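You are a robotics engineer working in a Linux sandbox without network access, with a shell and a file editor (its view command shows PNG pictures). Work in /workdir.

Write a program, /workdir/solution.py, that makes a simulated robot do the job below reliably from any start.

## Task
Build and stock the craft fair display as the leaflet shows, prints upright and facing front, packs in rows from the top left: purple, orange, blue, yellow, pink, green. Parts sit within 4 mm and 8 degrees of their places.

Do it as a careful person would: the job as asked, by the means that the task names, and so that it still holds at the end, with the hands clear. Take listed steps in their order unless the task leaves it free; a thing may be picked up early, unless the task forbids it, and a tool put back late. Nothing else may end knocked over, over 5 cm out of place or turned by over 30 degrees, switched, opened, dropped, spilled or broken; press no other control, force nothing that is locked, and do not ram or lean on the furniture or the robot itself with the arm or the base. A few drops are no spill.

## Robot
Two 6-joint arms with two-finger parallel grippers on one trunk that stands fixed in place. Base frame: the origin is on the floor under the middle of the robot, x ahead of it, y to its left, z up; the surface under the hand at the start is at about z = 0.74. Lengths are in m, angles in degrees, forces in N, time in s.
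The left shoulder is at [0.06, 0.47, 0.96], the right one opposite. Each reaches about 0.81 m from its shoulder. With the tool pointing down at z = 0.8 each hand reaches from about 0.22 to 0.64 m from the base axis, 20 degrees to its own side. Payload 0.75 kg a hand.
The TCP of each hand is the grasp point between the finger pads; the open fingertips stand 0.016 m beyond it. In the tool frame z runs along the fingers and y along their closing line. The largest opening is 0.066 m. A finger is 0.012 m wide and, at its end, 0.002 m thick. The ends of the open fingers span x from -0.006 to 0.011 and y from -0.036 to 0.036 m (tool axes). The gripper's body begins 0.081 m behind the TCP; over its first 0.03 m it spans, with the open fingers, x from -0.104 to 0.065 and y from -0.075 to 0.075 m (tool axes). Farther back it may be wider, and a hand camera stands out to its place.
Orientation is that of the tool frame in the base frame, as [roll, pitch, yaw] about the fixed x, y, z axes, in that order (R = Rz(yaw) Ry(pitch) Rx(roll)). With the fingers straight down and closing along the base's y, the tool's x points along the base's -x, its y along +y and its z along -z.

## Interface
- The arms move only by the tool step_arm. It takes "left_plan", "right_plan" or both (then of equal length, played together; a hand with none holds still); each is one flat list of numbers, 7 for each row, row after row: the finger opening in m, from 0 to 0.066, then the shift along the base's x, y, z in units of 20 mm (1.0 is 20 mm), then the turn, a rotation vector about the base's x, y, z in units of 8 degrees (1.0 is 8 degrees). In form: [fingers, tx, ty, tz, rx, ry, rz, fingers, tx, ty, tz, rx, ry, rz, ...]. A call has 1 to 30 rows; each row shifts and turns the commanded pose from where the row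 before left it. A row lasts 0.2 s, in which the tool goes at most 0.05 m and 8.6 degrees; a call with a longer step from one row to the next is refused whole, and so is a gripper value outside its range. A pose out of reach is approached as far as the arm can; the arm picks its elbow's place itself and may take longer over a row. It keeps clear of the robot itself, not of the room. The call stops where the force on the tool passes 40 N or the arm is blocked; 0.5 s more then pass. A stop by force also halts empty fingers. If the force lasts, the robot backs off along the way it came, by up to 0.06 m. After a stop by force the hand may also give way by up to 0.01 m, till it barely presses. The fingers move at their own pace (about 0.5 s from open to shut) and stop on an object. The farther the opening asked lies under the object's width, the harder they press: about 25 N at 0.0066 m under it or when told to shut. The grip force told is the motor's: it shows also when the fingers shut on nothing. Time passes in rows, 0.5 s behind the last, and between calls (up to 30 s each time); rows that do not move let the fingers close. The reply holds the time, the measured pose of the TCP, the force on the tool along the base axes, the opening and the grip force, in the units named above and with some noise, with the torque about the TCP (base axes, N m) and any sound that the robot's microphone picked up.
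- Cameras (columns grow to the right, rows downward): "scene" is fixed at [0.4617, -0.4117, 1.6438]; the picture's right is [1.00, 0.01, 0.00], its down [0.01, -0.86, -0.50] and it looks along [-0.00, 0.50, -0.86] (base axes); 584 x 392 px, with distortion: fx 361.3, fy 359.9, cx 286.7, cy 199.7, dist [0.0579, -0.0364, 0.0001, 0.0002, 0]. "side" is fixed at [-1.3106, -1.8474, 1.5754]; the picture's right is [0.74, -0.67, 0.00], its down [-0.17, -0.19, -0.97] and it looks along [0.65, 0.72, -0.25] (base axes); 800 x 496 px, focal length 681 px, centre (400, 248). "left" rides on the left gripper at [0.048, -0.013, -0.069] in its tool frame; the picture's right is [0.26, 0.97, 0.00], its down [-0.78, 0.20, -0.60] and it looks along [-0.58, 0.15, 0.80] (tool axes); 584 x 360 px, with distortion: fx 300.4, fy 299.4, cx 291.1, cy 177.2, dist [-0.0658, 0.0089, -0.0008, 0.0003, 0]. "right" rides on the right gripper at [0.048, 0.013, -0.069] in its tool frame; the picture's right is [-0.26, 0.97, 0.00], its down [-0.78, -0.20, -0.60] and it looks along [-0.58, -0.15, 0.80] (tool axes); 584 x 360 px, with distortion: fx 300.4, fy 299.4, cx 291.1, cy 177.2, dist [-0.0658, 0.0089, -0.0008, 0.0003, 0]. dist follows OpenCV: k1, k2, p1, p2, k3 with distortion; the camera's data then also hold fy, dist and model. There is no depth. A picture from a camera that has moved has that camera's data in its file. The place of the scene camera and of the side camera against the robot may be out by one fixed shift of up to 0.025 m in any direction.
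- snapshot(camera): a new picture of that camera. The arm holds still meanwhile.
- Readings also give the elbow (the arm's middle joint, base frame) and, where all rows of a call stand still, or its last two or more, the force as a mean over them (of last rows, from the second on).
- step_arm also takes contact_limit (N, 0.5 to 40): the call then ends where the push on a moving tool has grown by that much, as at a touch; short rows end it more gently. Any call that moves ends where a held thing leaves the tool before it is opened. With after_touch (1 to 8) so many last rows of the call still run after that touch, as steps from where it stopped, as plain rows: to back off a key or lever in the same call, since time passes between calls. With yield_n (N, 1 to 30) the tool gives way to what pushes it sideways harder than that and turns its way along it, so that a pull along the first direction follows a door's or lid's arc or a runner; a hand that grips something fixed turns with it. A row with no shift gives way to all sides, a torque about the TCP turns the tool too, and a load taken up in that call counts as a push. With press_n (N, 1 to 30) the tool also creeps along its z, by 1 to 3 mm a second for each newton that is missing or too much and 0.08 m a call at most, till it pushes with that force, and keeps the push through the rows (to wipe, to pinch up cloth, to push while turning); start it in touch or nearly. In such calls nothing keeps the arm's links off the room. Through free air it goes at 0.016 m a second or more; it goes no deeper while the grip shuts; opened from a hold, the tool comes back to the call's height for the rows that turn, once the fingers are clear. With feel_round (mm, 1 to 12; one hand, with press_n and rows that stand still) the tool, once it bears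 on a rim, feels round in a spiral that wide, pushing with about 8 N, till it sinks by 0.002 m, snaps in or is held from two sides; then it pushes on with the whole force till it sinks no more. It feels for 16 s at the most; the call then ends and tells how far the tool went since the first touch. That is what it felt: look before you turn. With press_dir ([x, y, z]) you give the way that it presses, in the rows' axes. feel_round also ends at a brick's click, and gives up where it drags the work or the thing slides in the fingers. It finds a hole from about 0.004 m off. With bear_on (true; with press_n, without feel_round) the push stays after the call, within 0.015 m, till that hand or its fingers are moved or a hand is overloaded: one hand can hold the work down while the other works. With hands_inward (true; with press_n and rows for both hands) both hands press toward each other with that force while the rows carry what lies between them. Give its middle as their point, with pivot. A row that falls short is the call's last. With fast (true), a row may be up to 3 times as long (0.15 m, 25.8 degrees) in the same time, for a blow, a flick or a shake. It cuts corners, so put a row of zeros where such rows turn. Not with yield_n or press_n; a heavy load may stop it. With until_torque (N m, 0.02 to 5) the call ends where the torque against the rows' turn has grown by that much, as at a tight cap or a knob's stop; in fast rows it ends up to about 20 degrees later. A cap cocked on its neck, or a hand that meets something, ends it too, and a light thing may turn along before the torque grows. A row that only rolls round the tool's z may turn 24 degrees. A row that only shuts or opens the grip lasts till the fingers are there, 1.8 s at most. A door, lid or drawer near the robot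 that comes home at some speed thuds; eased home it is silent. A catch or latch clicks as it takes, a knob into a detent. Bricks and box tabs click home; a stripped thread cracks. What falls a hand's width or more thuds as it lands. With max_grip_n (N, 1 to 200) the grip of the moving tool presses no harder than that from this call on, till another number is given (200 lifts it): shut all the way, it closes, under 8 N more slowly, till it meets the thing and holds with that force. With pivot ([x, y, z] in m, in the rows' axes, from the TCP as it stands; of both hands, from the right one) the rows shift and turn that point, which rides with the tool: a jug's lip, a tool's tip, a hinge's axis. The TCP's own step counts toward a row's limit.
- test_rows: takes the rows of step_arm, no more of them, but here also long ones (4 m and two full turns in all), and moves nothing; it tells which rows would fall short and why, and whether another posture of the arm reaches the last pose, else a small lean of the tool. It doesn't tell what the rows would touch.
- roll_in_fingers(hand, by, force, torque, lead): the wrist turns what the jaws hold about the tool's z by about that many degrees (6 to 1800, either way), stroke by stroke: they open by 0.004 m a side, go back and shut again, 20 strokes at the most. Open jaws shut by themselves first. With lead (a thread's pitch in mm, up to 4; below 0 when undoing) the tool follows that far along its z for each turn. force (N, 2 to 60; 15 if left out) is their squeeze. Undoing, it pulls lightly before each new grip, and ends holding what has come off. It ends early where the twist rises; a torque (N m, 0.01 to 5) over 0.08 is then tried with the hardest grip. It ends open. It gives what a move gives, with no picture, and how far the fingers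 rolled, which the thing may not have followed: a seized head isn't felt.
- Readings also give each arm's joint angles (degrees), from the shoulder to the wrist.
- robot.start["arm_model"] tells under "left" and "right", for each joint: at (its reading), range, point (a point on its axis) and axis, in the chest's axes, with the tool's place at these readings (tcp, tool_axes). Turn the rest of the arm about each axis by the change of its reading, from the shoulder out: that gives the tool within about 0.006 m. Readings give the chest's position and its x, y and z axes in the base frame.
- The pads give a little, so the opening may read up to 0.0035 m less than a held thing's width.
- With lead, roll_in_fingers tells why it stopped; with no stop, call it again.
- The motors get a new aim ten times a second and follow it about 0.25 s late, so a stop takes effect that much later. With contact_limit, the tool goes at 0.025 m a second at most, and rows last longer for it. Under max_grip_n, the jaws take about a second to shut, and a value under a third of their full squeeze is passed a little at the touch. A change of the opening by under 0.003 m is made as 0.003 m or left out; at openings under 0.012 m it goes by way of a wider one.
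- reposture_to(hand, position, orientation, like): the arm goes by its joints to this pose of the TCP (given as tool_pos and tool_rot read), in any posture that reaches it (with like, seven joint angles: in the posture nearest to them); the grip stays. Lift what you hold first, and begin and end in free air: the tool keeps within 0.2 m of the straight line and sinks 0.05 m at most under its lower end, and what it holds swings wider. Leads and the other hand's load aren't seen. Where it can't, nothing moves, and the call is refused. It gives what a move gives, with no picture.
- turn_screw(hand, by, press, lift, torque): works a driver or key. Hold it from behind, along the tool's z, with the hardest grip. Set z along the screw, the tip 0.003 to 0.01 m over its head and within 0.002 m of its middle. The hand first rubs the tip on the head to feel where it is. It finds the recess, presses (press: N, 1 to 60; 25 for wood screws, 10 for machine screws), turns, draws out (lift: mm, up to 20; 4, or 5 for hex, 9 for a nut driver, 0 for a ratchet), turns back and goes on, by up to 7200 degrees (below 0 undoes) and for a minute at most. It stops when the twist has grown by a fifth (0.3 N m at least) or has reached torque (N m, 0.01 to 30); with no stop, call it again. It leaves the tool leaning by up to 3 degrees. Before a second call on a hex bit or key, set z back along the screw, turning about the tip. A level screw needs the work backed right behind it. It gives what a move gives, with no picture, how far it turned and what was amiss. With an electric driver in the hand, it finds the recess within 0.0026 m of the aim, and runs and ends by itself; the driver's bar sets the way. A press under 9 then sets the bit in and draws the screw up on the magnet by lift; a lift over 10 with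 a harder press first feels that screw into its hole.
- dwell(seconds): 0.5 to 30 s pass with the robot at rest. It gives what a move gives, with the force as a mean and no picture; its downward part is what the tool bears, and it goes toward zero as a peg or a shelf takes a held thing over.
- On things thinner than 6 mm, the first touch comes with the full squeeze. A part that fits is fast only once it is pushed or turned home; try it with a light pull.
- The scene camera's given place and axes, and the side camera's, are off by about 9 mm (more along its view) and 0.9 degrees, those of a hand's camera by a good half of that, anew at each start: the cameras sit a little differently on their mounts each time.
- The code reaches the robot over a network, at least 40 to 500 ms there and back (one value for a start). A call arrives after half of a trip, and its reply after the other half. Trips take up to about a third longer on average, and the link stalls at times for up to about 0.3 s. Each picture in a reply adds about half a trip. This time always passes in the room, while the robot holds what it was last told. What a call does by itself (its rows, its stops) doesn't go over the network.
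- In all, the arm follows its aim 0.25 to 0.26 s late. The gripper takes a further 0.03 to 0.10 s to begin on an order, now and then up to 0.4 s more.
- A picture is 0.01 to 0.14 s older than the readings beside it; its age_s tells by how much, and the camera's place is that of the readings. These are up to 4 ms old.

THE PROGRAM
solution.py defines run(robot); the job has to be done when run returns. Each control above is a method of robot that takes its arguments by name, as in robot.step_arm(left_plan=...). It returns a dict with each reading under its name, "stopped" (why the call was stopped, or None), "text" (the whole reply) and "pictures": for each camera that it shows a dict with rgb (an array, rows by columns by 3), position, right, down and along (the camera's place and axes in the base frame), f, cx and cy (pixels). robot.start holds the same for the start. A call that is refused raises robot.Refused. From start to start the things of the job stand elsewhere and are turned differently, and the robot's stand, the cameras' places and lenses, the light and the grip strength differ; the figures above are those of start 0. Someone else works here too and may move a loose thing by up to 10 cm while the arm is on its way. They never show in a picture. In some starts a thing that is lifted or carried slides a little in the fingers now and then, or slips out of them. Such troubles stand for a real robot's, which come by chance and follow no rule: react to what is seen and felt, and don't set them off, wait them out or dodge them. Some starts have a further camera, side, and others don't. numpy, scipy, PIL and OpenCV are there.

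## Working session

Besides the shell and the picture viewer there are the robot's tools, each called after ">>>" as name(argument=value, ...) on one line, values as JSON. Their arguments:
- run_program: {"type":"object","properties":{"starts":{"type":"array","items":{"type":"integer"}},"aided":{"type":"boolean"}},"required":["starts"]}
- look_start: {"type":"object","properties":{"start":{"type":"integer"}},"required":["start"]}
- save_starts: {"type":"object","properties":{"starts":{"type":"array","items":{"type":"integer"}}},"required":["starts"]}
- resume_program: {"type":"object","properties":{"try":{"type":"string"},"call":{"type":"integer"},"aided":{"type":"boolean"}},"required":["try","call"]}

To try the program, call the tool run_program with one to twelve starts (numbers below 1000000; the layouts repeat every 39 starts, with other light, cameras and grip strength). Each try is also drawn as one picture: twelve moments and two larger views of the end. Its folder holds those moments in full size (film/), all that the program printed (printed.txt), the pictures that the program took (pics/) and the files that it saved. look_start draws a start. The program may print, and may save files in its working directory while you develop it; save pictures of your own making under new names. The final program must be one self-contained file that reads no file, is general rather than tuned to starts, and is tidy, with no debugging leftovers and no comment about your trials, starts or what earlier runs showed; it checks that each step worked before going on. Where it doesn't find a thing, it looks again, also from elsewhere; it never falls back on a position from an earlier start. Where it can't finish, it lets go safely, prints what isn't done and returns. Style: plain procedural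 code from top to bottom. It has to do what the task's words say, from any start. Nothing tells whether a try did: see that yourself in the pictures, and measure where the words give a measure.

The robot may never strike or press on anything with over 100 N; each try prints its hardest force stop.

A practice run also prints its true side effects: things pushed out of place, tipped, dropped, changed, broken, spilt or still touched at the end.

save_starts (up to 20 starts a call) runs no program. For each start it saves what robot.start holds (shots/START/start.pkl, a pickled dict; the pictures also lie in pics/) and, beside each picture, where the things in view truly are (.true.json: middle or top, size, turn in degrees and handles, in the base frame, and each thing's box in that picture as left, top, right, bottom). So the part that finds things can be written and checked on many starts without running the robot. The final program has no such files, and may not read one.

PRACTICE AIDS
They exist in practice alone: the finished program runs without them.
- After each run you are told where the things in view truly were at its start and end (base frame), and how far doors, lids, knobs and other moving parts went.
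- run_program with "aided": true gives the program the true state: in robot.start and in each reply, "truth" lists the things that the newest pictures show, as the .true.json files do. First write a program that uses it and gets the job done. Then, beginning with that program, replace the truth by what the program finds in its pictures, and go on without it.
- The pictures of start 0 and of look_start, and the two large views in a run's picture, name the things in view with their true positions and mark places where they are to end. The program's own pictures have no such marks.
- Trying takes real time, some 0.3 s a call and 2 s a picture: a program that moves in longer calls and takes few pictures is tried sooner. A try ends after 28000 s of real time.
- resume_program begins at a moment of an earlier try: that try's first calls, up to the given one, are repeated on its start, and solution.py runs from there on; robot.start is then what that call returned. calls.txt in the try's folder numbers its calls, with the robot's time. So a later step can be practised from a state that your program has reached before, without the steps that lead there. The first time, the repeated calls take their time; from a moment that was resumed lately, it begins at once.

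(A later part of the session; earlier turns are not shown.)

```bash
cd /workdir && cat src/70_plan.py
```

```text
# ---------------------------------------------------------------- planning: room, routes and views

MARGIN, BACK, HOVER = 24, 38, 18
PARKED = np.array([12, -15, 100, 0, 85, 0.0])


def pose_of(part):
    return chain_frame(part.chain)


def in_hand(arm):
    return chain_frame(arm.part.chain[1:])


def other_arm(world, arm):
    return world.arms[arm is world.arms[0]]


def finger_gap(arm):
    return int(round(arm.grip_width if arm.part else arm.opening))


def fixed(world):
    """What stands fast, as obstacles."""
    return [(shape, np.eye(4)) for shape in [*world.fixtures.values(), *world.room]] + \
        [(world.stand, world.arms[0].first_base @ inv(world.arms[0].shoulder))]


def bulks(parts):
    return [(p.kind.bulk, pose_of(p)) for p in parts]


def standing(world, but=None):
    return fixed(world) + bulks(p for p in on_table(world) if p is not but)


def arm_bodies(arm, q, opening=None):
    """The shapes of an arm and of what it holds, with their clouds and their frames at q."""
    upper, fore, tool = arm_frames(arm, q)
    shapes = [hand_shape(arm.side, finger_gap(arm) if opening is None else opening), *link_shapes()]
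    bodies = [(shape, shape.cloud, F) for shape, F in zip(shapes, (tool, upper, fore))]
    if arm.part:
        bodies.append((arm.part.kind.bulk, arm.part.kind.cloud, tool @ in_hand(arm)))
    return bodies


def swept_by(arm, postures):
    return [(shape, F) for shape, _, frames in arm_bodies(arm, np.array(postures)) for F in frames]


def room_for(arm, q, obstacles, most=MARGIN, opening=None):
    room = np.full(len(q), float(most))
    for _, cloud, frames in arm_bodies(arm, q, opening):
        close_in(room, cloud, frames, obstacles)
    return room


def posture_cost(q):
    """The price of a nearly stretched elbow or a nearly straight wrist; inf beyond the joints' limits."""
    cost = (np.maximum(48 - q[..., 2], 0) / 14) ** 2 + (np.maximum(32 - q[..., 4], 0) / 10) ** 2
    return np.where(((q > LOW) & (q < HIGH)).all(-1), cost, np.inf)


def room_cost(room):
    return np.where(room > 2.5, (12 / np.maximum(room, 1)) ** 2, np.inf)


def swing_cost(q, r):
    return np.abs((q - r) * [2, 2, 1.5, 1, 1, 1]).max(-1) / 100


def joint_line(arm, a, b):
    """Postures from a to b, with the rows that it takes to get to each."""
    path = np.linspace(a, b, int(np.abs((b - a) * [7, 7, 5, 2, 2, 1]).max() / 9) + 2)
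    tool = tool_at(arm, path)
    far, angle = gap(tool[:-1], tool[1:])
    rows = np.maximum.reduce([far / 40, angle / 7.6, np.abs(np.diff(path, axis=0)).max(1) / 9])
    return path, np.r_[0, np.cumsum(rows + 1e-6)]


def escapes(arm, q):
    """Postures next to q that lead away from the table."""
    tool = tool_at(arm, q)
    moved = joints_for(arm, np.array([raised(tool, 45), raised(tool, 100), raised(drawn_back(tool, 50), 15)]))
    options = np.vstack([moved, q - np.outer([7, 14, 24], np.eye(6)[1])])
    return [q] + list(options[np.isfinite(posture_cost(options)) & (np.abs(options - q).max(1) < 50)])


def find_route(arm, goal, obstacles):
    """The quickest route found that keeps its distance, with the most that it falls short of that distance."""
    start, rng = arm.plan[-1], np.random.default_rng(0)
    ends = np.array([start, goal])
    end_tools, end_room = tool_at(arm, ends), room_for(arm, ends, obstacles)
    checked = {}

    def overhang(path):
        """A mild price on carrying a part out to the table's front edge."""
        x = tool_at(arm, path)[:, 0, 3]
        return min(min(-190, end_tools[:, 0, 3].min() - 20) - x.min(), 60) / 20 if arm.part else -np.inf

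    def shortfall(a, b):
        key = (*a, *b)
        if key not in checked:
            path = joint_line(arm, a, b)[0]
            far, angle = zip(*(gap(T, tool_at(arm, path)) for T in end_tools))
            wanted = (end_room[:, None] - 1.5 + 0.2 * (np.array(far) + np.array(angle))).min(0)
            checked[key] = max((np.minimum(wanted, MARGIN) - room_for(arm, path, obstacles)).max(), overhang(path))
        return checked[key]

    def duration(route):
        return swing_cost(np.array(route[:-1]), np.array(route[1:])).sum()

    pairs = list(itertools.product(escapes(arm, start), escapes(arm, goal)))
    detours = np.clip((start + goal) / 2 + rng.normal([-8, -20, 10, 0, 0, 0], [15, 15, 15, 20, 20, 20], (12, 6)), LOW, HIGH)
    plain = sorted(([start, a, b, goal] for a, b in pairs), key=duration)
    roundabout = sorted(([start, a, c, b, goal] for a, b in pairs for c in detours), key=duration)
    best = None, np.inf
    for route in plain + roundabout:
        short = -np.inf
        for k in np.argsort([np.abs(b - a).max() for a, b in zip(route, route[1:])]):
            if short < best[1]:
                short = max(short, shortfall(route[k], route[k + 1]))
        if short < best[1]:
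            best = route, short
        if best[1] <= 0 or len(checked) > (160 if best[1] > 4 else 70):
            break
    return best


def follow(arm, route):
    """Queue a route, slower at its ends and bends."""
    for a, b in zip(route, route[1:]):
        path, rows = joint_line(arm, a, b)
        if rows[-1] > 0.01:
            pace = np.ones(int(np.ceil(rows[-1] + 1.2)))
            pace[0], pace[-1] = 0.5, 0.3
            at = np.cumsum(pace) / pace.sum() * rows[-1]
            add_rows(arm, np.array([np.interp(at, rows, joint) for joint in path.T]).T)


def make_way(world, arm, bodies, refuge):
    """Queue a move of the arm toward the posture refuge, till it is well clear of the bodies."""
    tool = tool_at(arm, arm.plan[-1])
    options = np.vstack([joints_for(arm, np.array([raised(tool, 70), raised(drawn_back(tool, 70), 60)])),
                         np.linspace(escapes(arm, arm.plan[-1])[-1], PARKED, 7)])
    options = options[np.isfinite(posture_cost(options))] if refuge is None else refuge[None]
    clear = np.flatnonzero(room_for(arm, options, bodies + standing(world), MARGIN + 20) >= MARGIN + 20 * (refuge is None))
    travel(world, arm, options[clear[0]] if len(clear) else PARKED)


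def travel(world, arm, goal, then=(), refuge=None):
    """Queue a safe move to the posture goal, with the other arm clear of it and of the postures in then."""
    other, table = other_arm(world, arm), standing(world)
    if len(then) and room_for(arm, np.array([goal, *then]), swept_by(other, other.plan[-1:])).min() < MARGIN:
        make_way(world, other, swept_by(arm, [arm.plan[-1], goal, *then]), refuge)
    route, short = find_route(arm, goal, table + swept_by(other, other.plan[-1:]))
    if short > 4 and len(then) and not other.part and np.abs(other.plan[-1] - PARKED).max() > 5:
        travel(world, other, PARKED)
        return travel(world, arm, goal)
    if short > MARGIN - 10:
        raise Setback(f'no free way for the {arm.name} arm')
    path, meanwhile = np.vstack([joint_line(arm, a, b)[0] for a, b in zip(route, route[1:])]), other.plan[len(arm.rows):-1]
    if meanwhile and room_for(arm, path[::2], swept_by(other, meanwhile[::2]), MARGIN + 10).min() < MARGIN + 10:
        pause(arm, len(other.rows) - len(arm.rows))
    pause(other, max(len(arm.rows) - len(other.rows), 0) * bool(other.rows))
    follow(arm, route)


def stand_by(arm, T, obstacles):
    """A pose near T that has room for the errors of a quick move, and from which the way to T is straight."""
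    ways = unit([Z, Z - 0.4 * X, Z - X, Z + 0.4 * X, Z - T[:3, 2]])
    steps = np.arange(0, 85, 12.0)
    poses = frame(ways[:, None] * steps[:, None]) @ T
    q = joints_for(arm, poses.reshape(-1, 4, 4))
    room = np.where(np.isfinite(posture_cost(q)), room_for(arm, q, obstacles, MARGIN - 2), -9).reshape(len(ways), -1)
    usable = np.cumprod(room > room[:, :1] - 1, 1)
    return poses[np.unravel_index(np.argmax(usable * (100 + room - 0.08 * steps)), room.shape)]


def hidden(eye, points, obstacles):
    blocked = np.zeros(len(points), bool)
    for shape, T in obstacles:
        local = inv(T)
        blocked |= ray_hits(shape, put(local, eye), (points - eye) @ local[:3, :3].T) < 1
    return blocked


def past_fingers(arm, points):
    """Which points, given in the frame of the arm's camera, lie in its picture and clear of its open fingers."""
    rays, eye = cells((-0.95, 0.96), (-0.55, 0.56), 0.025) + Z, arm.mount.T
    clear = ~hidden(put(eye, 12 * Z), put(eye, 300 * rays.reshape(-1, 3)), [(hand_shape(arm.side, WIDE_OPEN), np.eye(4))])
    clear = np.pad(clear.reshape(rays.shape[:2]), 1)
    index = np.round((points[..., :2] / np.maximum(points[..., 2:], 1) - rays[0, 0, :2]) / 0.025).astype(int) + 1
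    index = np.clip(index, 0, np.array(clear.shape) - 1)
    return clear[index[..., 0], index[..., 1]]


def find_view(world, arm, points, near, far, others, slope=(15, 80), wish=0.7):
    """A posture from which the arm's camera sees the points, clear of the table's things and of the others;
    None if there is none. wish is what the sight is worth against the way there."""
    rng, count = np.random.default_rng(world.effort), 5000
    down, heading, distance = np.radians(rng.uniform(*slope, count)), rng.uniform(-2.2, 2.2, count), rng.uniform(near, far, count)
    sight = np.c_[np.cos(down) * np.cos(heading), np.cos(down) * np.sin(heading), -np.sin(down)]
    right = unit(np.cross(sight, rng.normal(size=(count, 3))))
    targets = points.mean(0) + rng.normal(size=(count, 3)) * points.std(0) / 2
    cameras = frame(targets - sight * distance[:, None], np.stack([right, np.cross(sight, right), sight], -1)) @ spin(0, 9)
    q = joints_for(arm, cameras @ inv(arm.mount.T))
    cost = 0.5 * posture_cost(q) + 1.2 * swing_cost(q, arm.plan[-1]) + distance / 100
    cameras, q, cost = (v[np.isfinite(cost)] for v in (cameras, q, cost))
    framed = past_fingers(arm, put(inv(cameras), points))
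    order = np.argsort(cost + wish / (framed.mean(1) + 0.02) ** 1.5)
    obstacles, chosen = standing(world) + others, []
    for some in np.array_split(order, 1 + len(order) // 200):
        chosen += list(some[room_for(arm, q[some], obstacles, MARGIN + 6, WIDE_OPEN) >= MARGIN + 6][:40 - len(chosen)])
        if len(chosen) >= 20:
            break
    for k in chosen:
        cost[k] += wish / ((framed[k] & ~hidden(cameras[k, :3, 3], points, obstacles)).mean() + 0.02) ** 1.5
    return q[min(chosen, key=lambda k: cost[k])] if chosen else None


# ---------------------------------------------------------------- planning: grips and handovers

HANDOVER_COST = 7


def some_grips(grips, rows):
    return Bag(T=grips.T[rows], width=grips.width[rows], cost=grips.cost[rows], lean=grips.lean, sink=grips.sink)


def held_grip(arm):
    return Bag(T=inv(in_hand(arm))[None], width=np.array([arm.grip_width]), cost=np.zeros(1), lean=np.eye(4), sink=0)


def grip_costs(kind, grips):
    """The price of a grip by itself: far from the part's middle, its weight has a long lever."""
    return grips.cost + (length(put(grips.T, PAD) - kind.shape.centre) / 60) ** 2


def station_costs(arm, kind, grips, pose, lift, obstacles):
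    """The price of taking or leaving the part at pose with each grip, and the posture there."""
    T = pose @ grips.lean @ grips.T
    stops = np.stack([T, drawn_back(T, 12), drawn_back(T, 25), drawn_back(T, BACK), raised(T, lift / 2), raised(T, lift)])
    q = joints_for(arm, stops[[0, 3, 5]])
    lever = (np.cross(put(pose, kind.shape.centre) - put(T, PAD), Z) * T[:, :3, 1]).sum(1)
    looking_up = np.maximum((T @ arm.mount.T)[:, 2, 2] + 0.5, 0)
    cost = posture_cost(q).max(0) + (lever / 30) ** 2 + 3 * looking_up + swing_cost(q[0], PARKED) / 2
    cost[np.abs(q - q[0]).max((0, 2)) > 40] = np.inf
    for width in np.unique(grips.width):
        rows = np.flatnonzero(np.isfinite(cost) & (grips.width == width))
        room = np.full(len(rows), 14.0)
        for k, stop in enumerate(stops[:, rows]):
            close_in(room, hand_shape(arm.side, opening_for(width) if k < 4 else int(width)).cloud, stop, obstacles)
        close_in(room, link_shapes()[1].cloud, arm_frames(arm, q[0, rows])[1], obstacles)
        cost[rows] += room_cost(room)
    return cost, q[0]


def hands_room(giver, given, taken):
    """The room between the two hands for each pair of grips, as one comes in and the other leaves."""
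    room = np.full(len(given.T), 16.0)
    for a, b in set(zip(given.width, taken.width)):
        rows = np.flatnonzero((given.width == a) & (taken.width == b))
        part = room[rows]
        for leave, come in [(0, 0), (0, 19), (19, 0), (0, BACK), (BACK, 0)]:
            frames = inv(drawn_back(given.T[rows], leave)) @ drawn_back(taken.T[rows], come)
            close_in(part, hand_shape(-giver.side, opening_for(b)).cloud, frames,
                     [(hand_shape(giver.side, opening_for(a)), np.eye(4))])
        room[rows] = part
    return room


def best_pairs(giver, given, before, taken, after, limit, count=4):
    """The cheapest pairs of grips that fit on the part together, as (price, giver's grip, taker's grip)."""
    i, j = np.flatnonzero(before < limit), np.flatnonzero(after < limit)
    i, j = np.repeat(i, len(j)), np.tile(j, len(i))
    spine = np.array([(3, 0, 10), (0, 0, -10), (0, 0, -30), (0, 0, -50), (0, 0, -85), (0, 60, -85), (0, -60, -85),
                      (50, 0, -80), (-85, 0, -115), (0, 0, -140)])
    girth = np.array([8, 13, 20, 26, 22, 18, 18, 10, 20, 38])
    order = np.argsort(before[i] + after[j], kind='stable')
    pairs = []
    for first in range(0, min(len(order), 60000), 1500):
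        a, b = i[order[first:first + 1500]], j[order[first:first + 1500]]
        if before[a[0]] + after[b[0]] + 1 > limit:
            break
        apart = length(put(given.T[a], spine)[:, :, None] - put(taken.T[b], spine)[:, None]) - girth - girth[:, None]
        likely = apart.min((1, 2)) > np.where(np.maximum(given.width[a], taken.width[b]) > 30, -8, 4)
        a, b = a[likely], b[likely]
        price = before[a] + after[b] + 1.5 * room_cost(hands_room(giver, some_grips(given, a), some_grips(taken, b)))
        pairs = sorted(pairs + [p for p in zip(price, a, b) if p[0] < limit])[:count]
        if len(pairs) == count:
            limit = pairs[-1][0]
    return pairs


def find_meeting(world, giver, given, taken, near, onward, part):
    """Where in the air the part can change hands: its pose, or None. near and onward are the two arms'
    postures before and after; given and taken are single grips."""
    taker, rng, count = other_arm(world, giver), np.random.default_rng(world.effort), 3000
    between = (giver.base[:3, 3] + taker.base[:3, 3]) / 2
    middles = np.c_[rng.uniform(-150, -30, count), between[1] + rng.uniform(-110, 110, count), rng.uniform(150, 290, count)]
    swings = rng.normal(size=(count, 3)) * rng.uniform(10, 80, (count, 1))
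    R = Rotation.from_rotvec(swings, degrees=True).as_matrix() @ (tool_at(giver, near) @ inv(given.T[0]))[:3, :3]
    poses = frame(middles, R) @ frame(-part.kind.shape.centre)
    stops = [joints_for(arm, np.stack([poses @ g.T, drawn_back(poses @ g.T, BACK + 15)])) for arm, g in ((giver, given), (taker, taken))]
    cost = 2 * (swing_cost(stops[0][0], near) + swing_cost(stops[1][0], onward)) + swing_cost(stops[1][0], taker.q)
    for q in stops:
        cost += 2 * posture_cost(q - [0, 0, 12, 0, 8, 0]).max(0) + np.where(np.abs(q[1] - q[0]).max(1) < 30, 0, np.inf)
    chosen = np.argsort(cost)[:150]
    chosen = chosen[np.isfinite(cost[chosen])]
    room, table = np.full(len(chosen), MARGIN + 6.0), standing(world, part)
    close_in(room, part.kind.cloud, poses[chosen], table)
    for arm, q, grip in zip((giver, taker), stops, (given, taken)):
        for k in (0, 1):
            close_in(room, hand_shape(arm.side, opening_for(grip.width[0])).cloud, tool_at(arm, q[k, chosen]), table)
    for k in chosen[room >= MARGIN + 6][:20]:
        bodies = [arm_bodies(arm, q[:, k], 20)[:3] for arm, q in zip((giver, taker), stops)]
        spare = np.full(2, float(MARGIN))
        for mine, theirs in (bodies, bodies[::-1]):
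            for _, cloud, frames in mine:
                close_in(spare, cloud, frames, [(shape, F[0]) for shape, _, F in theirs[1:]])
        if spare.min() >= MARGIN:
            return poses[k]
    return None


def ends_for(world, part, goal, lift, obstacles):
    """For each arm, the price of leaving the part at its goal with each grip, the way round and the posture."""
    ends = {}
    for arm in world.arms:
        found = [station_costs(arm, part.kind, part.kind.grips, goal @ spin(2, t), lift, obstacles) for t in part.kind.turns]
        cost, q = (np.array(column) for column in zip(*found))
        way, rows = cost.argmin(0), np.arange(cost.shape[1])
        ends[arm.name] = Bag(cost=cost[way, rows] + grip_costs(part.kind, part.kind.grips), q=q[way, rows])
    return ends


def plan_from(world, part, arm, grips, before, postures, ends, limit, twice=False):
    """The cheapest way on from one of the grips by a handover, or by two, as a plan; None if there is none."""
    taker, all_grips = other_arm(world, arm), part.kind.grips
    after, onward = ends[taker.name].cost, ends[taker.name].q
    if twice:
        between, after = grip_costs(part.kind, all_grips), np.full(len(after), np.inf)
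        firsts = best_pairs(arm, grips, before, all_grips, between, limit, 300)
        usable = np.where(np.isin(np.arange(len(after)), [b for _, _, b in firsts]), between, np.inf)
        for price, a, _ in reversed(best_pairs(taker, all_grips, usable, all_grips, ends[arm.name].cost, limit, 12)):
            after[a] = price + HANDOVER_COST
        onward = np.tile(PARKED, (len(after), 1))
    for price, a, b in best_pairs(arm, grips, before, all_grips, after, limit - HANDOVER_COST, 8):
        given, taken = some_grips(grips, [a]), some_grips(all_grips, [b])
        pose = find_meeting(world, arm, given, taken, postures[a], onward[b], part)
        if pose is not None:
            return Bag(cost=price + HANDOVER_COST, part=part, arm=arm, grip=given, taken=taken, meeting=pose)
    return None


def lift_for(part):
    return (part.kind.depth if part.state == 'placed' else 12 * (part.state == 'stored')) + HOVER + 6


def ways_to_take(world, part, pose, obstacles):
    """For each arm and each set of grips: the price of taking the part at pose with each grip, and the posture."""
    for arm, grips in itertools.product(world.arms, [part.kind.grips] + part.kind.makeshifts * (part.state == 'loose')):
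        yield arm, grips, *station_costs(arm, part.kind, grips, pose, lift_for(part), obstacles)


def plan_pick(world, parts, ends, limit=90):
    """The cheapest of the parts to bring to the goal, with the arm and the grip to take it by."""
    best, starts = None, []
    for part in parts:
        for arm, grips, cost, q in ways_to_take(world, part, pose_of(part), standing(world, part)):
            starts.append((cost + grip_costs(part.kind, grips), q, part, arm, grips))
            if not grips.sink:
                total = cost + grips.cost - part.kind.grips.cost + ends[arm.name].cost + swing_cost(q, ends[arm.name].q)
                if total.min() < limit:
                    limit = total.min()
                    best = Bag(cost=limit, part=part, arm=arm, grip=some_grips(grips, [total.argmin()]), taken=None)
    for twice in (False, True):
        for cost, q, part, arm, grips in sorted(starts, key=lambda s: s[0].min()):
            if cost.min() + HANDOVER_COST * (1 + 3 * twice) < limit:
                plan = plan_from(world, part, arm, grips, cost, q, ends, limit, twice)
                if plan:
                    best, limit = plan, plan.cost
    return best
```

```bash
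cd /workdir && cat src/30_kit.py src/40_fit.py
```

```text
# ---------------------------------------------------------------- the hand and the arm's links, as shapes

PAD, FINGERTIP = np.array([3.8, 0, 9.0]), np.array([3.8, 0, 16.2])
WIDE_OPEN = 66


@lru_cache(None)
def finger_shape(side):
    """A finger at zero opening, in the tool's frame."""
    mirror = np.array([1, side, 1])
    a, b, c, d = np.array([(-1.24, .14, 16.2), (8.79, .14, 16.2), (8.79, 1.85, 16.2), (-1.24, 1.85, 16.2)]) * mirror
    e, f, g, h = np.array([(-19.6, 5.1, -36), (18.96, 5.1, -36), (19.26, 24.3, -36), (-17, 24.3, -36)]) * mirror
    inner, outer, near, far = np.array([(0, -1, -.08), (0, 1, .33), (1, 0, .25), (-1, 0, .33)]) * mirror
    solids = [np.array([a, b, c, d, e, f, g, h]),
              np.vstack([[e, f, g, h], corners((-23, 27), (6, 27), (-48, -59)) * mirror]),
              corners((-19, 18), (7, 27), (-59, -75)) * mirror]
    edges = [edge(a, b, inner, Z), edge(a, e, inner, far), edge(c, g, near, outer), edge(b, f, inner, near)]
    return make_shape(solids, edges, DARK)


@lru_cache(None)
def palm_shape(side):
    wrist = [(x, y, z) for x, y in turn(Z, np.arange(8) * 45.0)[:, :2, 0] * 40 for z in (-138, -225)]
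    mount = [(x, y, z) for y in (-24, 24) for x, z in [(-100, -99), (-62, -112), (-72, -138), (-112, -120)]]
    return make_shape([corners((-18, 20), (-74, 74), (-73, -102)), corners((-40, 20), (-17, 17), (-96, -140)),
                       corners((18, 66), (2 * side, 25 * side), (-68, -93)), np.array(mount),
                       corners((-75, -30), (-16, 16), (-114, -140)), np.array(wrist)], [], DARK)


@lru_cache(None)
def palm_skin(side):
    return skin(palm_shape(side).solids, 9)


@lru_cache(None)
def hand_shape(side, opening):
    solids = [s + Y * k * opening / 2 for k in (-1, 1) for s in finger_shape(k).solids]
    shape = make_shape(solids + palm_shape(side).solids, [], DARK)
    shape.cloud = make_cloud(np.vstack([skin(solids, 5), palm_skin(side)]))
    return shape


@lru_cache(None)
def link_shapes():
    upper = make_shape([corners((-30, 30), (-40, 40), (0, 320)), corners((-30, 90), (-40, 40), (265, 335))], [], DARK)
    fore = make_shape([corners((-32, 32), (-36, 36), (-30, 325))], [], DARK)
    for shape in (upper, fore):
        shape.cloud = make_cloud(skin(shape.solids, 22))
    return upper, fore


# ---------------------------------------------------------------- the kit
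# The board's frame lies on the mat under the middle of the base: x to the back, y to the left, z up.
# A part's frame lies at the middle of its lower end, with the board's axes when the part is in its place.

STEPS = [(-48, 26), (-10, 50), (28, 74)]
SIDE_SLOTS = [85, -85]
SIGN_SLOT, TAG_SLOT, POCKET = (60, 0, 128), (-48, 141, 2), (-42.2, -141.8, 3.8)
RACKS = [(15, -205, 3), (15, -253, 3)]
SIGN_HOLDER, TAG_HOLDER = (85, 310, 2), (-130, 130, 2)
PACK_HOLDERS = [(x, y, 2) for x in (-115, -20, 75) for y in (-315, -393)]
SHELF_HEIGHT, NOTCH_DEPTH, PACK_DEPTH = 22, 5, 14
PACK_HUES = {'purple': 272, 'orange': 22, 'blue': 208, 'yellow': 48, 'pink': 335, 'green': 140}


def fixture_shapes():
    """What stands fast on the table, by name."""
    slots = [e for y in SIDE_SLOTS for e in slot_edges((-45.5, 45.5), around(y, 3.5), 14, 1.5)]
    slots += slot_edges(around(TAG_SLOT[0], 2), around(TAG_SLOT[1], 23.5), 14, 1.5)
    slots += slot_edges(around(POCKET[0], 18.2), around(POCKET[1], 18.2), 14, 1.5)
    mat = [(-190, 130), (-435, 435), (-8, -0.4)]
    shapes = {'table': make_shape([corners((-236, 500), (-565, 573), (-40, -8))], [], LIGHT),
              'mat': make_shape([corners(*mat)], [e for e in box_edges(*mat) if min(e[2], e[5]) > -4], DARK),
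              'base': block((-76, 76), (-170, 170), (0, 14), LIGHT, slots)}
    holders = [(p, 72, 14, 13.8) for p in RACKS] + [(p, 11, 37, 13.8) for p in PACK_HOLDERS]
    holders += [(SIGN_HOLDER, 11, 117, 15.7), (TAG_HOLDER, 10.5, 29.5, 13.8)]
    for k, (p, x, y, top) in enumerate(holders):
        shapes[f'holder {k}'] = block(around(p[0], x), around(p[1], y), (0, top), LIGHT)
    return shapes


def room_shapes():
    """What stands round the mat and must not be touched: the wall, the chest, the basket, the leaflet and the shirts."""
    slope = [(x, y, z) for y in (-600, 600) for x, z in [(238, -8), (238, 40), (385, 280), (385, 900), (600, 900), (600, -8)]]
    solids = [corners((-900, 600), (592, 700), (-100, 900)), corners((20, 600), (-1500, -570), (-700, 165)),
              corners((220, 430), (320, 570), (-8, 115)), np.array(slope, float)]
    return [make_shape([solid], [], LIGHT) for solid in solids]


def side_shape():
    outline = [(-70, 11), (-45, 11), (-45, 0), (45, 0), (45, 11), (71, 11), (71, 161), (64.5, 161), (62.5, 159),
               (62.5, 137), (57.5, 137), (57.5, 159), (55.5, 161), (49.2, 161)]
    pieces = [[(-45, 0), (45, 0), (45, 11), (-45, 11)], [(-70, 11), (71, 11), (71, 23), (-70, 23)],
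              [(38.6, 71), (71, 71), (71, 137), (45.9, 137), (38.6, 85)],
              [(45.9, 137), (57.5, 137), (57.5, 161), (49.2, 161)], [(62.5, 137), (71, 137), (71, 161), (62.5, 161)]]
    for k, (x, z) in reversed(list(enumerate(STEPS))):
        z, front = z - 3, x - 24 if k else -70
        lip = [(x - 10.6, z), (x - 10.6, z + 8), (x - 12.6, z + 10), (front, z + 10)]
        outline += [(x + 10.6, z + 14), (x + 10.6, z)] + lip
        pieces.append(lip + [(front - 1.7 * (k > 0), z)])
        if k:
            pieces.append([(x - 27.4, z - 24), (71, z - 24), (71, z), (x - 25.7, z), (x - 27.4, z - 10)])
    solids = [np.array([(x, y, z) for x, z in piece for y in (-3, 3)], float) for piece in pieces]
    return make_shape(solids, prism_edges(outline, 1, -3, 3), LIGHT)


def notched_bar(half, height, depth, tone, more=()):
    """A shelf or the sign: it spans both sides, with a notch for each."""
    notch = [(-5.6, 0), (-3.8, 1.8), (-3.8, depth), (3.8, depth), (3.8, 1.8), (5.6, 0)]
    outline = [(-110, 0)] + [(c + y, z) for c in (-85, 85) for y, z in notch] + [(110, 0), (110, height), (-110, height)]
    solids = [corners((-half, half), (-110, 110), (depth, height))]
    solids += [corners((-half, half), y, (0, depth)) for y in [(-110, -88.8), (-81.2, 81.2), (88.8, 110)]]
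    return make_shape(solids, prism_edges(outline, 0, -half, half) + list(more), tone)


def spray_shape():
    """A square bottle with round corners, a collar, a cap, and a ring on its +x side."""
    def square(inset, z, count=24):
        return circle(7.5 - inset, z, count) + 9.3 * np.sign(circle(1, 0, count))

    rings = [[circle(1), square(1.8, 0), square(0, 1.4), square(0, 59.5), square(3, 61)],
             [circle(1, 66), circle(12, 66), circle(12, 79.5), circle(10.6, 79.5)],
             [circle(10.6, 80.5), circle(10.6, 100.8), circle(9.4, 102), circle(1, 102)],
             put(frame((22, 0, 77)) @ spin(1, -np.arange(0, 361, 22.5)), circle(1.05, 0, 8) + 9 * X)]
    edges = [e for row in rings for e in round_edges(row)]
    edges += [edge(a, b, a + b - 132 * Z, a + b - 132 * Z, Z, rule=4, runs_on=9)
              for a, b in zip(circle(12, 66), np.roll(circle(12, 66), 1, 0))]
    solids = [np.vstack(row) for row in [(square(0, 0.5, 8), square(0, 59.5, 8), circle(9, 65, 8)),
                                         (circle(12, 66, 12), circle(12, 79.5, 12)), (circle(10.6, 79.5, 12), circle(10.6, 101.5, 12))]]
    shape = make_shape(solids, edges, MIXED)
    shape.bulk = make_shape(solids + [corners((11, 32.2), (-1.5, 1.5), (66.5, 87.5))], [], MIXED)
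    return shape


def grid(x, y, z):
    return corners(*(np.atleast_1d(v) for v in (x, y, z)))


def make_grips(bulk, pinches, sink=0):
    """pinches: for each way of taking the part, the closing axis, the width, the points and a surcharge.
    With sink, the points lie off its faces, and the fingertips go on by so much, down to what it lies on."""
    frames, widths, costs = [], [], []
    for axis, width, points, surcharge in pinches:
        reference = Z if abs(axis[2]) < 0.5 else X
        ways = turn(axis, np.arange(0, 360, 15.0)) @ reference
        for y in (axis, -axis):
            R = np.stack([np.cross(y, ways), np.broadcast_to(y, ways.shape), ways], -1)
            frames.append((frame(points[:, None], R) @ frame(-PAD)).reshape(-1, 4, 4))
            widths += [width] * len(frames[-1])
            costs += [surcharge] * len(frames[-1])
    frames, widths = np.concatenate(frames), np.array(widths)
    room = np.where((distance_to(bulk, put(frames, FINGERTIP)) < 3.5) | (sink == 0), 8.0, 0)
    for side, back in itertools.product((-1, 1), (0, 20)):
        close_in(room, make_cloud(palm_skin(side)), drawn_back(frames, back), [(bulk, np.eye(4))])
    for width, back in itertools.product(np.unique(widths), (0, 12, 24)):
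        spare = np.where(widths == width, 2.0, -1)
        close_in(spare, hand_shape(1, opening_for(width)).cloud, drawn_back(frames, back), [(bulk, np.eye(4))])
        room[(widths == width) & (spare < 2 - 1.5 * bool(sink))] = 0
    keep = room >= 8
    return Bag(T=frames[keep], width=widths[keep], cost=np.array(costs)[keep], lean=np.eye(4), sink=sink)


def make_kind(shape, pinches, seat, gates, rests, turns=(0,), lookalikes=(), by_rim=(), leans=()):
    """seat: the points that go into its slot; gates: the heights over its place at which it may catch on a rim;
    rests: the ways in which it can lie on the table, in groups, the likelier first; turns: its equal ways round;
    lookalikes: the other ways round in which it has nearly the same outline; by_rim: pinches for when it lies flat;
    leans: angles about its length from which the closing fingers roll it straight."""
    bulk = getattr(shape, 'bulk', shape)
    grips = make_grips(bulk, pinches)
    shifts = [Bag(**dict(vars(grips), cost=grips.cost + 4, lean=frame(shape.centre) @ spin(1, a) @ frame(-shape.centre)))
              for a in leans]
    if by_rim:
        out = np.outer([-1, 1], shape.half == shape.half.min()) * (shape.half.min() + length(FINGERTIP - PAD) + 2)
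        shifts.append(make_grips(bulk, [(axis, width, (points[:, None] + out).reshape(-1, 3), surcharge)
                                        for axis, width, points, surcharge in by_rim], 2 * shape.half.min() + 3))
    return Bag(shape=shape, bulk=bulk, cloud=make_cloud(skin(bulk.solids, 6)), seat=np.array(seat, float), gates=gates,
               depth=gates[0], rests=rests, turns=turns, lookalikes=list(lookalikes), grips=grips, makeshifts=shifts)


def opening_for(width):
    return int(min(width + 12, WIDE_OPEN))


def part_kinds():
    def band(x, y, low, high):
        return print_edges(x, np.array([(-y, low), (-y, high), (y, high), (y, low)]), 0)

    side = side_shape()
    panel = print_edges(-2, circle(7.7, 0, 16) + np.sign(circle(1, 0, 16)) * [15.4, 5, 0] + 30.15 * Y, 3)
    discs = [e for y in (-19.1, -6.35, 6.35, 19.1) for e in print_edges(-2, circle(4.8, 0, 12) + [y, 9.5, 0], 0.7)]
    faces = grid(np.arange(-62, 70, 12.0), 0, np.r_[19, 30:160:12.0])
    faces = faces[(distance_to(side, faces[:, None] + turn(Y, np.arange(8) * 45.0) @ X * 6.5) < 1e-3).all(1)]
    square_grips = [(axis, 34, grid(0, 0, (14, 26, 38, 50)) + aside * np.cross(axis, Z) - abs(aside) * Z, abs(aside) / 4)
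                    for axis in (X, Y) for aside in (-6, 0, 6)]
    round_grips = [(axis, 21, grid(0, 0, 93), 2) for axis in turn(Z, np.arange(0, 180, 15.0)) @ X]
    slots = [e for y in (-40, 40) for e in slot_edges((-2.8, 2.8), around(y, 31), SHELF_HEIGHT, 1.5)]
    span, unslotted, notches = np.r_[-100, -75:76:12.5, 100], (-100, -75, 0, 75, 100), [(0, -85, 0), (0, 85, 0)]
    flat, upright = [spin(1, 90), spin(1, -90)], [np.eye(4)]
    return {
        'side': make_kind(side, [(Y, 6, faces, 0)], [(-45, 0, 0), (45, 0, 0)], [11], [[spin(0, 90), spin(0, -90)]],
                          by_rim=[(Z, 47, grid(-10, 0, 23.5), 0), (Z, 57, grid(-28, 0, 28.5), 2), (X, 32, grid(54.8, 0, 79), 3)]),
        'shelf': make_kind(notched_bar(10, SHELF_HEIGHT, NOTCH_DEPTH, LIGHT, slots),
                           [(X, 20, grid(0, span, (11, 15)), 0), (X, 20, grid(0, span[::2], (4, 19)), 3),
                            (Z, 22, grid((-3, 3), unslotted, 11), 1), (Z, 22, grid((-7, 7), unslotted, 11), 3)],
                           notches, [10, NOTCH_DEPTH], [[spin(1, a) for a in (0, 90, 180)]], (0, 180),
                           frame(Z * SHELF_HEIGHT / 2) @ spin(1, [90, 180, 270]) @ frame(-Z * SHELF_HEIGHT / 2),
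                           leans=(-16, 16)),
        'sign': make_kind(notched_bar(2, 64, 12, DARK), [(X, 4, grid(0, span, (10, 40, 54)), 0)], notches, [36, 12], [flat],
                          by_rim=[(Z, 64, grid(0, (-60, -30, 0, 30, 60), 32), 0)]),
        'pack': make_kind(block((-2, 2), (-29.8, 29.8), (0, 62), MIXED, band(-2, 29, 47.7, 60.8) + panel + discs),
                          [(X, 4, grid(0, (-21, -10, 0, 10, 21), (9, 30, 42, 53)), 0),
                           (Y, 60, grid(0, 0, (22, 30, 38, 46, 54)), 1)], [(0, -30, 0), (0, 30, 0)], [PACK_DEPTH], [flat],
                          by_rim=[(Y, 60, grid(0, 0, (16, 31, 46)), 0), (Z, 62, grid(0, (-15, 0, 15), 31), 2)]),
        'tag': make_kind(block((-1.5, 1.5), (-22.5, 22.5), (0, 60), LIGHT, band(-1.5, 21.7, 53.6, 59)),
                         [(X, 3, grid(0, (-13, 0, 13), (9, 30, 40, 51)), 0),
                          (Y, 45, grid(0, 0, (30, 40, 50)), 3)], [(0, -22, 0), (0, 22, 0)], [12], [flat],
                         by_rim=[(Y, 45, grid(0, 0, (16, 30, 44)), 0), (Z, 60, grid(0, 0, 30), 2)]),
        'spray': make_kind(spray_shape(), square_grips + round_grips,
                           corners((-14, 14), (-14, 14), (0,)), [10.5], [upright, [spin(1, -90), spin(0, 90), spin(0, -90)]],
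                           lookalikes=spin(2, [90, 180, 270])),
    }

# ---------------------------------------------------------------- fitting shapes to pictures
# A node is a frame with a Gaussian prior. A view has a chain of nodes that leads to its camera,
# and items: shapes, each with the chain of nodes that leads to it.

EDGE_NOISE, SHAPE_ERROR = 1.2, 0.22


def node(T, sigma=None, cov=None):
    if sigma is not None:
        cov = np.diag(np.square(np.asarray(sigma, float)))
    return Bag(T=T.copy(), T0=T.copy(), cov=cov, post=cov)


def spread(mm, degrees):
    return [mm] * 3 + [degrees] * 3


def chain_frame(chain):
    T = np.eye(4)
    for n in chain:
        T = T @ n.T
    return T


def item(shape, chain, name=''):
    return Bag(shape=shape, chain=list(chain), name=name)


def make_view(picture, chain):
    lens = (picture['f'], picture.get('fy', picture['f']), picture['cx'], picture['cy'],
            np.array(picture.get('dist', np.zeros(5)), float))
    return Bag(rgb=np.asarray(picture['rgb'], np.float32), lens=lens, chain=list(chain), items=[])


def project(view, points):
    """Pixels of points that are given in the camera's frame."""
    fx, fy, cx, cy, (k1, k2, p1, p2, k3) = view.lens
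    x, y = (points[..., i] / np.maximum(points[..., 2], 1.0) for i in (0, 1))
    r2 = np.minimum(x * x + y * y, 2.0)
    k = 1 + r2 * (k1 + r2 * (k2 + r2 * k3))
    return np.stack([fx * (x * k + 2 * p1 * x * y + p2 * (r2 + 2 * x * x)) + cx,
                     fy * (y * k + p1 * (r2 + 2 * y * y) + 2 * p2 * x * y) + cy], -1)


def pixel_rays(view, pixels):
    fx, fy, cx, cy, dist = view.lens
    K = np.array([[fx, 0, cx], [0, fy, cy], [0, 0, 1]])
    xy = cv2.undistortPoints(np.asarray(pixels, float).reshape(-1, 1, 2), K, dist).reshape(-1, 2)
    return np.c_[xy, np.ones(len(xy))]


def in_picture(view, pixels, margin=3):
    h, w = view.rgb.shape[:2]
    return ((pixels >= margin) & (pixels <= np.array([w, h]) - 1 - margin)).all(-1)


def colours_at(view, pixels):
    pixels = pixels.astype(np.float32)
    return cv2.remap(view.rgb, pixels[..., 0], pixels[..., 1], cv2.INTER_LINEAR, borderMode=cv2.BORDER_REPLICATE)


def cast(view, rays, skip=()):
    """The first item that each ray of the camera meets: its t and its number (-1 for none)."""
    camera = chain_frame(view.chain)
    first, which = np.full(len(rays), np.inf), np.full(len(rays), -1)
    for k, it in enumerate(view.items):
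        if it.name not in skip:
            T = inv(chain_frame(it.chain)) @ camera
            t = ray_hits(it.shape, T[:3, 3], rays @ T[:3, :3].T)
            which[t < first] = k
            first = np.minimum(first, t)
    return first, which


def edge_samples(view, chosen, step):
    """Points on the visible edges of the chosen items, about step pixels apart, in the camera's frame."""
    to_camera = inv(chain_frame(view.chain))
    rows = []
    for k in chosen:
        s, T = view.items[k].shape, to_camera @ chain_frame(view.items[k].chain)
        sight = unit(inv(T)[:3, 3] - s.p)
        f1, f2 = (sight * s.n1).sum(1), (sight * s.n2).sum(1)
        seen = np.choose(s.rule.astype(int),
                         [np.maximum(f1, f2) > 0.03, f1 > 0.03, (f1 > 0.03) & (f2 < 0), f1 * f2 < 0, f1 > 0.28])
        p = put(T, s.p)
        i = np.flatnonzero(seen & (p[:, 2] > 15) & in_picture(view, project(view, p)))
        along = s.along[i] @ T[:3, :3].T
        run = project(view, p[i] + along * 0.05) - project(view, p[i] - along * 0.05)
        scale = length(run) * 10
        keep = (np.diff(np.floor(np.cumsum(scale * SPACING) / step), prepend=0) > 0) & (s.end[i] * scale > 1.5)
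        i, run = i[keep], unit(run[keep])
        rows.append(np.c_[p[i], put(T, s.p[i] + s.lift[i]), s.dark[i] @ T[:3, :3].T, run[:, 1], -run[:, 0],
                          np.full(len(i), k), i, (f1[i] > 0) & (f2[i] > 0) & (s.rule[i] < 4)])
    rows = np.vstack(rows)
    p, probe, dark, normal = rows[:, :3], rows[:, 3:6], rows[:, 6:9], rows[:, 9:11]
    own = rows[:, 11].astype(int)
    aside = np.c_[normal, np.zeros(len(p))] * probe[:, 2:] * 2.5 / view.lens[0]
    t, which = cast(view, np.vstack([probe, p + aside, p - aside]))
    t, which = t.reshape(3, -1), which.reshape(3, -1)
    covered = (t[1:] < 0.97) & (which[1:] != own)
    keep = (t[0] > 0.999) & ~covered.any(0)
    tones = np.array([it.shape.tone for it in view.items] + [MIXED])[which]
    polarity = np.where(tones[1] * tones[2] < 0, tones[1], 0)
    towards_dark = ((project(view, p + 0.1 * dark) - project(view, p)) * normal).sum(1)
    polarity = np.where(np.abs(dark).sum(1) > 0, -np.sign(towards_dark), polarity)
    return Bag(p=p[keep], normal=normal[keep], item=own[keep], sample=rows[keep, 12].astype(int),
               faint=((rows[:, 13] > 0) | (tones[1] + tones[2] == 2 * DARK))[keep],
               polarity=polarity[keep], pixel=project(view, p[keep]))


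def edge_candidates(view, s, reach, count):
    """The strongest steps in colour within reach across each sample: their offsets in pixels, and their weights."""
    offsets = np.arange(-int(np.max(reach)) - 1.5, int(np.max(reach)) + 1.6, 0.5)
    line = s.pixel[:, None] + offsets[:, None] * s.normal[:, None]
    run = np.c_[-s.normal[:, 1], s.normal[:, 0]][:, None]
    strips = [colours_at(view, line + k * run) for k in (-2, -1, 0, 1, 2)]
    profile = sum(strips) / 5
    rise = profile[:, 3:] - profile[:, :-3]
    size = np.sqrt((rise ** 2).mean(2))
    slant = np.sqrt(((strips[3] + strips[4] - strips[0] - strips[1]) ** 2).mean(2))[:, 1:-2] / 4
    before, middle, after = size[:, :-2], size[:, 1:-1], size[:, 2:]
    contrast = middle / (4 + 0.035 * profile[:, 2:-3].mean(2))
    weight = np.clip(contrast - 0.6, 0, None) ** 2
    weight = weight / (weight + 2) / (1 + (slant[:, 1:-1] / (0.45 * middle + 1)) ** 4)
    weight *= (middle >= before) & (middle > after) & in_picture(view, line[:, 2:-3], 2)
    weight *= np.where(rise[:, 1:-1].sum(2) * s.polarity[:, None] < 0, 0.03, 1)
    weight *= 0.4 + 0.6 * middle / (cv2.dilate(middle, np.ones((1, 13))) + 1e-6)
    weight *= np.abs(offsets[2:-3] + 0.25) <= np.reshape(reach, (-1, 1))
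    fine = 0.25 * (before - after) / np.minimum(before - 2 * middle + after, -1e-6)
    best = np.argsort(-weight, 1)[:, :count]
    where = offsets[2:-3] + 0.25 + np.clip(fine, -0.25, 0.25)
    return np.take_along_axis(where, best, 1), np.take_along_axis(weight, best, 1)


def edge_pull(view, s):
    """How far each sample moves along its normal, in pixels, for each mm along the camera's axes."""
    nudge = 0.05 * np.eye(3)[:, None]
    return ((project(view, s.p + nudge) - project(view, s.p - nudge)) * s.normal).sum(2).T * 10


def edge_jacobian(view, s, free):
    """How far each sample moves along its normal, in pixels, for each motion of each free node."""
    pull = edge_pull(view, s)
    to_camera = inv(chain_frame(view.chain))
    J = np.zeros((len(s.p), 6 * len(free)))
    chains = [(view.chain, np.ones(len(s.p), bool), -1)]
    chains += [(view.items[k].chain, s.item == k, 1) for k in np.unique(s.item)]
    for chain, rows, sign in chains:
        T = to_camera
        for n in chain:
            T = T @ n.T
            for j in [j for j, f in enumerate(free) if f is n]:
                J[rows, 6 * j:6 * j + 3] += sign * pull[rows] @ T[:3, :3]
                lever = np.cross(s.p[rows] - T[:3, 3], pull[rows])
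                J[rows, 6 * j + 3:6 * j + 6] += sign * np.radians(lever @ T[:3, :3])
    return J


def moves_with(view, it, free):
    return any(any(n is f for n in it.chain) != any(n is f for n in view.chain) for f in free)


def measure(views, free, names, cov, step, most):
    """Look for the edges of the named items (all, without names) as far as cov lets them stray."""
    parts = []
    for v, view in enumerate(views):
        chosen = [k for k, it in enumerate(view.items)
                  if len(it.shape.p) and (names is None or it.name in names) and moves_with(view, it, free)]
        s = edge_samples(view, chosen, step) if chosen else None
        if s is None or not len(s.p):
            continue
        J = edge_jacobian(view, s, free)
        stray = np.sqrt(((J @ cov) * J).sum(1))
        play = SHAPE_ERROR * view.lens[0] / s.p[:, 2]
        where, weight = edge_candidates(view, s, np.clip(3 * stray + 2.5 + 2 * play, 3, 70), most)
        parts.append((J, where, weight, stray, play, np.array([view.items[k].name for k in s.item]), s.faint,
                      np.full(len(J), v), s.pixel, s.normal, s.sample))
    if not parts:
        return None
    fields = ('J', 'where', 'weight', 'stray', 'play', 'name', 'faint', 'view', 'pixel', 'normal', 'sample')
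    return Bag(**{f: np.concatenate(column) for f, column in zip(fields, zip(*parts))})


def settle(m, starts, mean, info, widths):
    """Pull each start toward the edge candidates, ever more narrowly. Gives the results and their scores."""
    d, J = starts.copy(), m.J
    outer = (J[:, :, None] * J[:, None, :]).reshape(len(J), -1) if len(d) > 1 else None
    for width in widths:
        width = np.hypot(np.reshape(width, (-1, 1)), m.play).astype(np.float32)
        miss = (m.where[None] - (d @ J.T)[:, :, None]).astype(np.float32)
        like = m.weight * np.exp(-0.5 * (miss / width[..., None]) ** 2)
        total = like.sum(2) + 0.12
        trust = np.where(m.faint, 0.5, 1) / np.maximum(EDGE_NOISE, 2 * width) ** 2
        w, pull = like.sum(2) / total * trust, (like * miss).sum(2) / total * trust
        A = info + ((w @ outer).reshape(len(d), *info.shape) if len(d) > 1 else ((J.T * w) @ J)[None])
        d = d + np.linalg.solve(A, (pull @ J + (mean - d) @ info)[..., None])[..., 0]
    score = np.log(total / 0.12).sum(1) - 1.5 * (((d - mean) @ info) * (d - mean)).sum(1)
    return d, score, A, like.sum(2)


def fit(views, free, names=None, tries=40, rounds=3, settled=(), reach=1):
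    """Move the free nodes until the items' edges lie on the edges in the pictures. With tries, reach times
    their priors is searched first, but for the settled nodes. Gives the last measurement, or None."""
    size = 6 * len(free)
    prior = np.zeros((size, size))
    for j, n in enumerate(free):
        prior[6 * j:6 * j + 6, 6 * j:6 * j + 6] = n.cov
    info, rng, m = np.linalg.inv(prior), np.random.default_rng(0), None
    searched = reach * np.repeat([all(n is not other for other in settled) for n in free], 6)
    for k in range(rounds):
        mean = np.concatenate([to_six(inv(n.T) @ n.T0) for n in free])
        wide = k == 0 and tries > 0
        m = measure(views, free, names, prior * np.outer(searched, searched) * wide, 7 if wide else 4, 5 if wide else 2)
        if m is None:
            return None
        if wide:
            starts = rng.standard_normal((tries, size)) @ np.linalg.cholesky(prior).T * searched
            starts[0] = 0
            top = np.clip(np.sqrt((m.stray ** 2).sum() / (1 + (m.stray > 0).sum())) * 0.35, 1.5, 8)
            d, score, A, like = settle(m, starts, mean, info, np.geomspace(np.resize([top, top, 0.5 * top + 0.4], tries), 0.8, 10))
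        else:
            d, score, A, like = settle(m, np.zeros((1, size)), mean, info,
                                       [1.5, 1.2, 1, 0.8, 0.6] if k < rounds - 1 else [0.8, 0.6, 0.45, 0.45, 0.45])
        best = np.argmax(score)
        m.cov, m.score, m.found = np.linalg.inv(A[best]), score[best], like[best] > 0.1
        for j, n in enumerate(free):
            n.T = n.T @ from_six(d[best, 6 * j:6 * j + 6])
            n.post = m.cov[6 * j:6 * j + 6, 6 * j:6 * j + 6]
    return m
```

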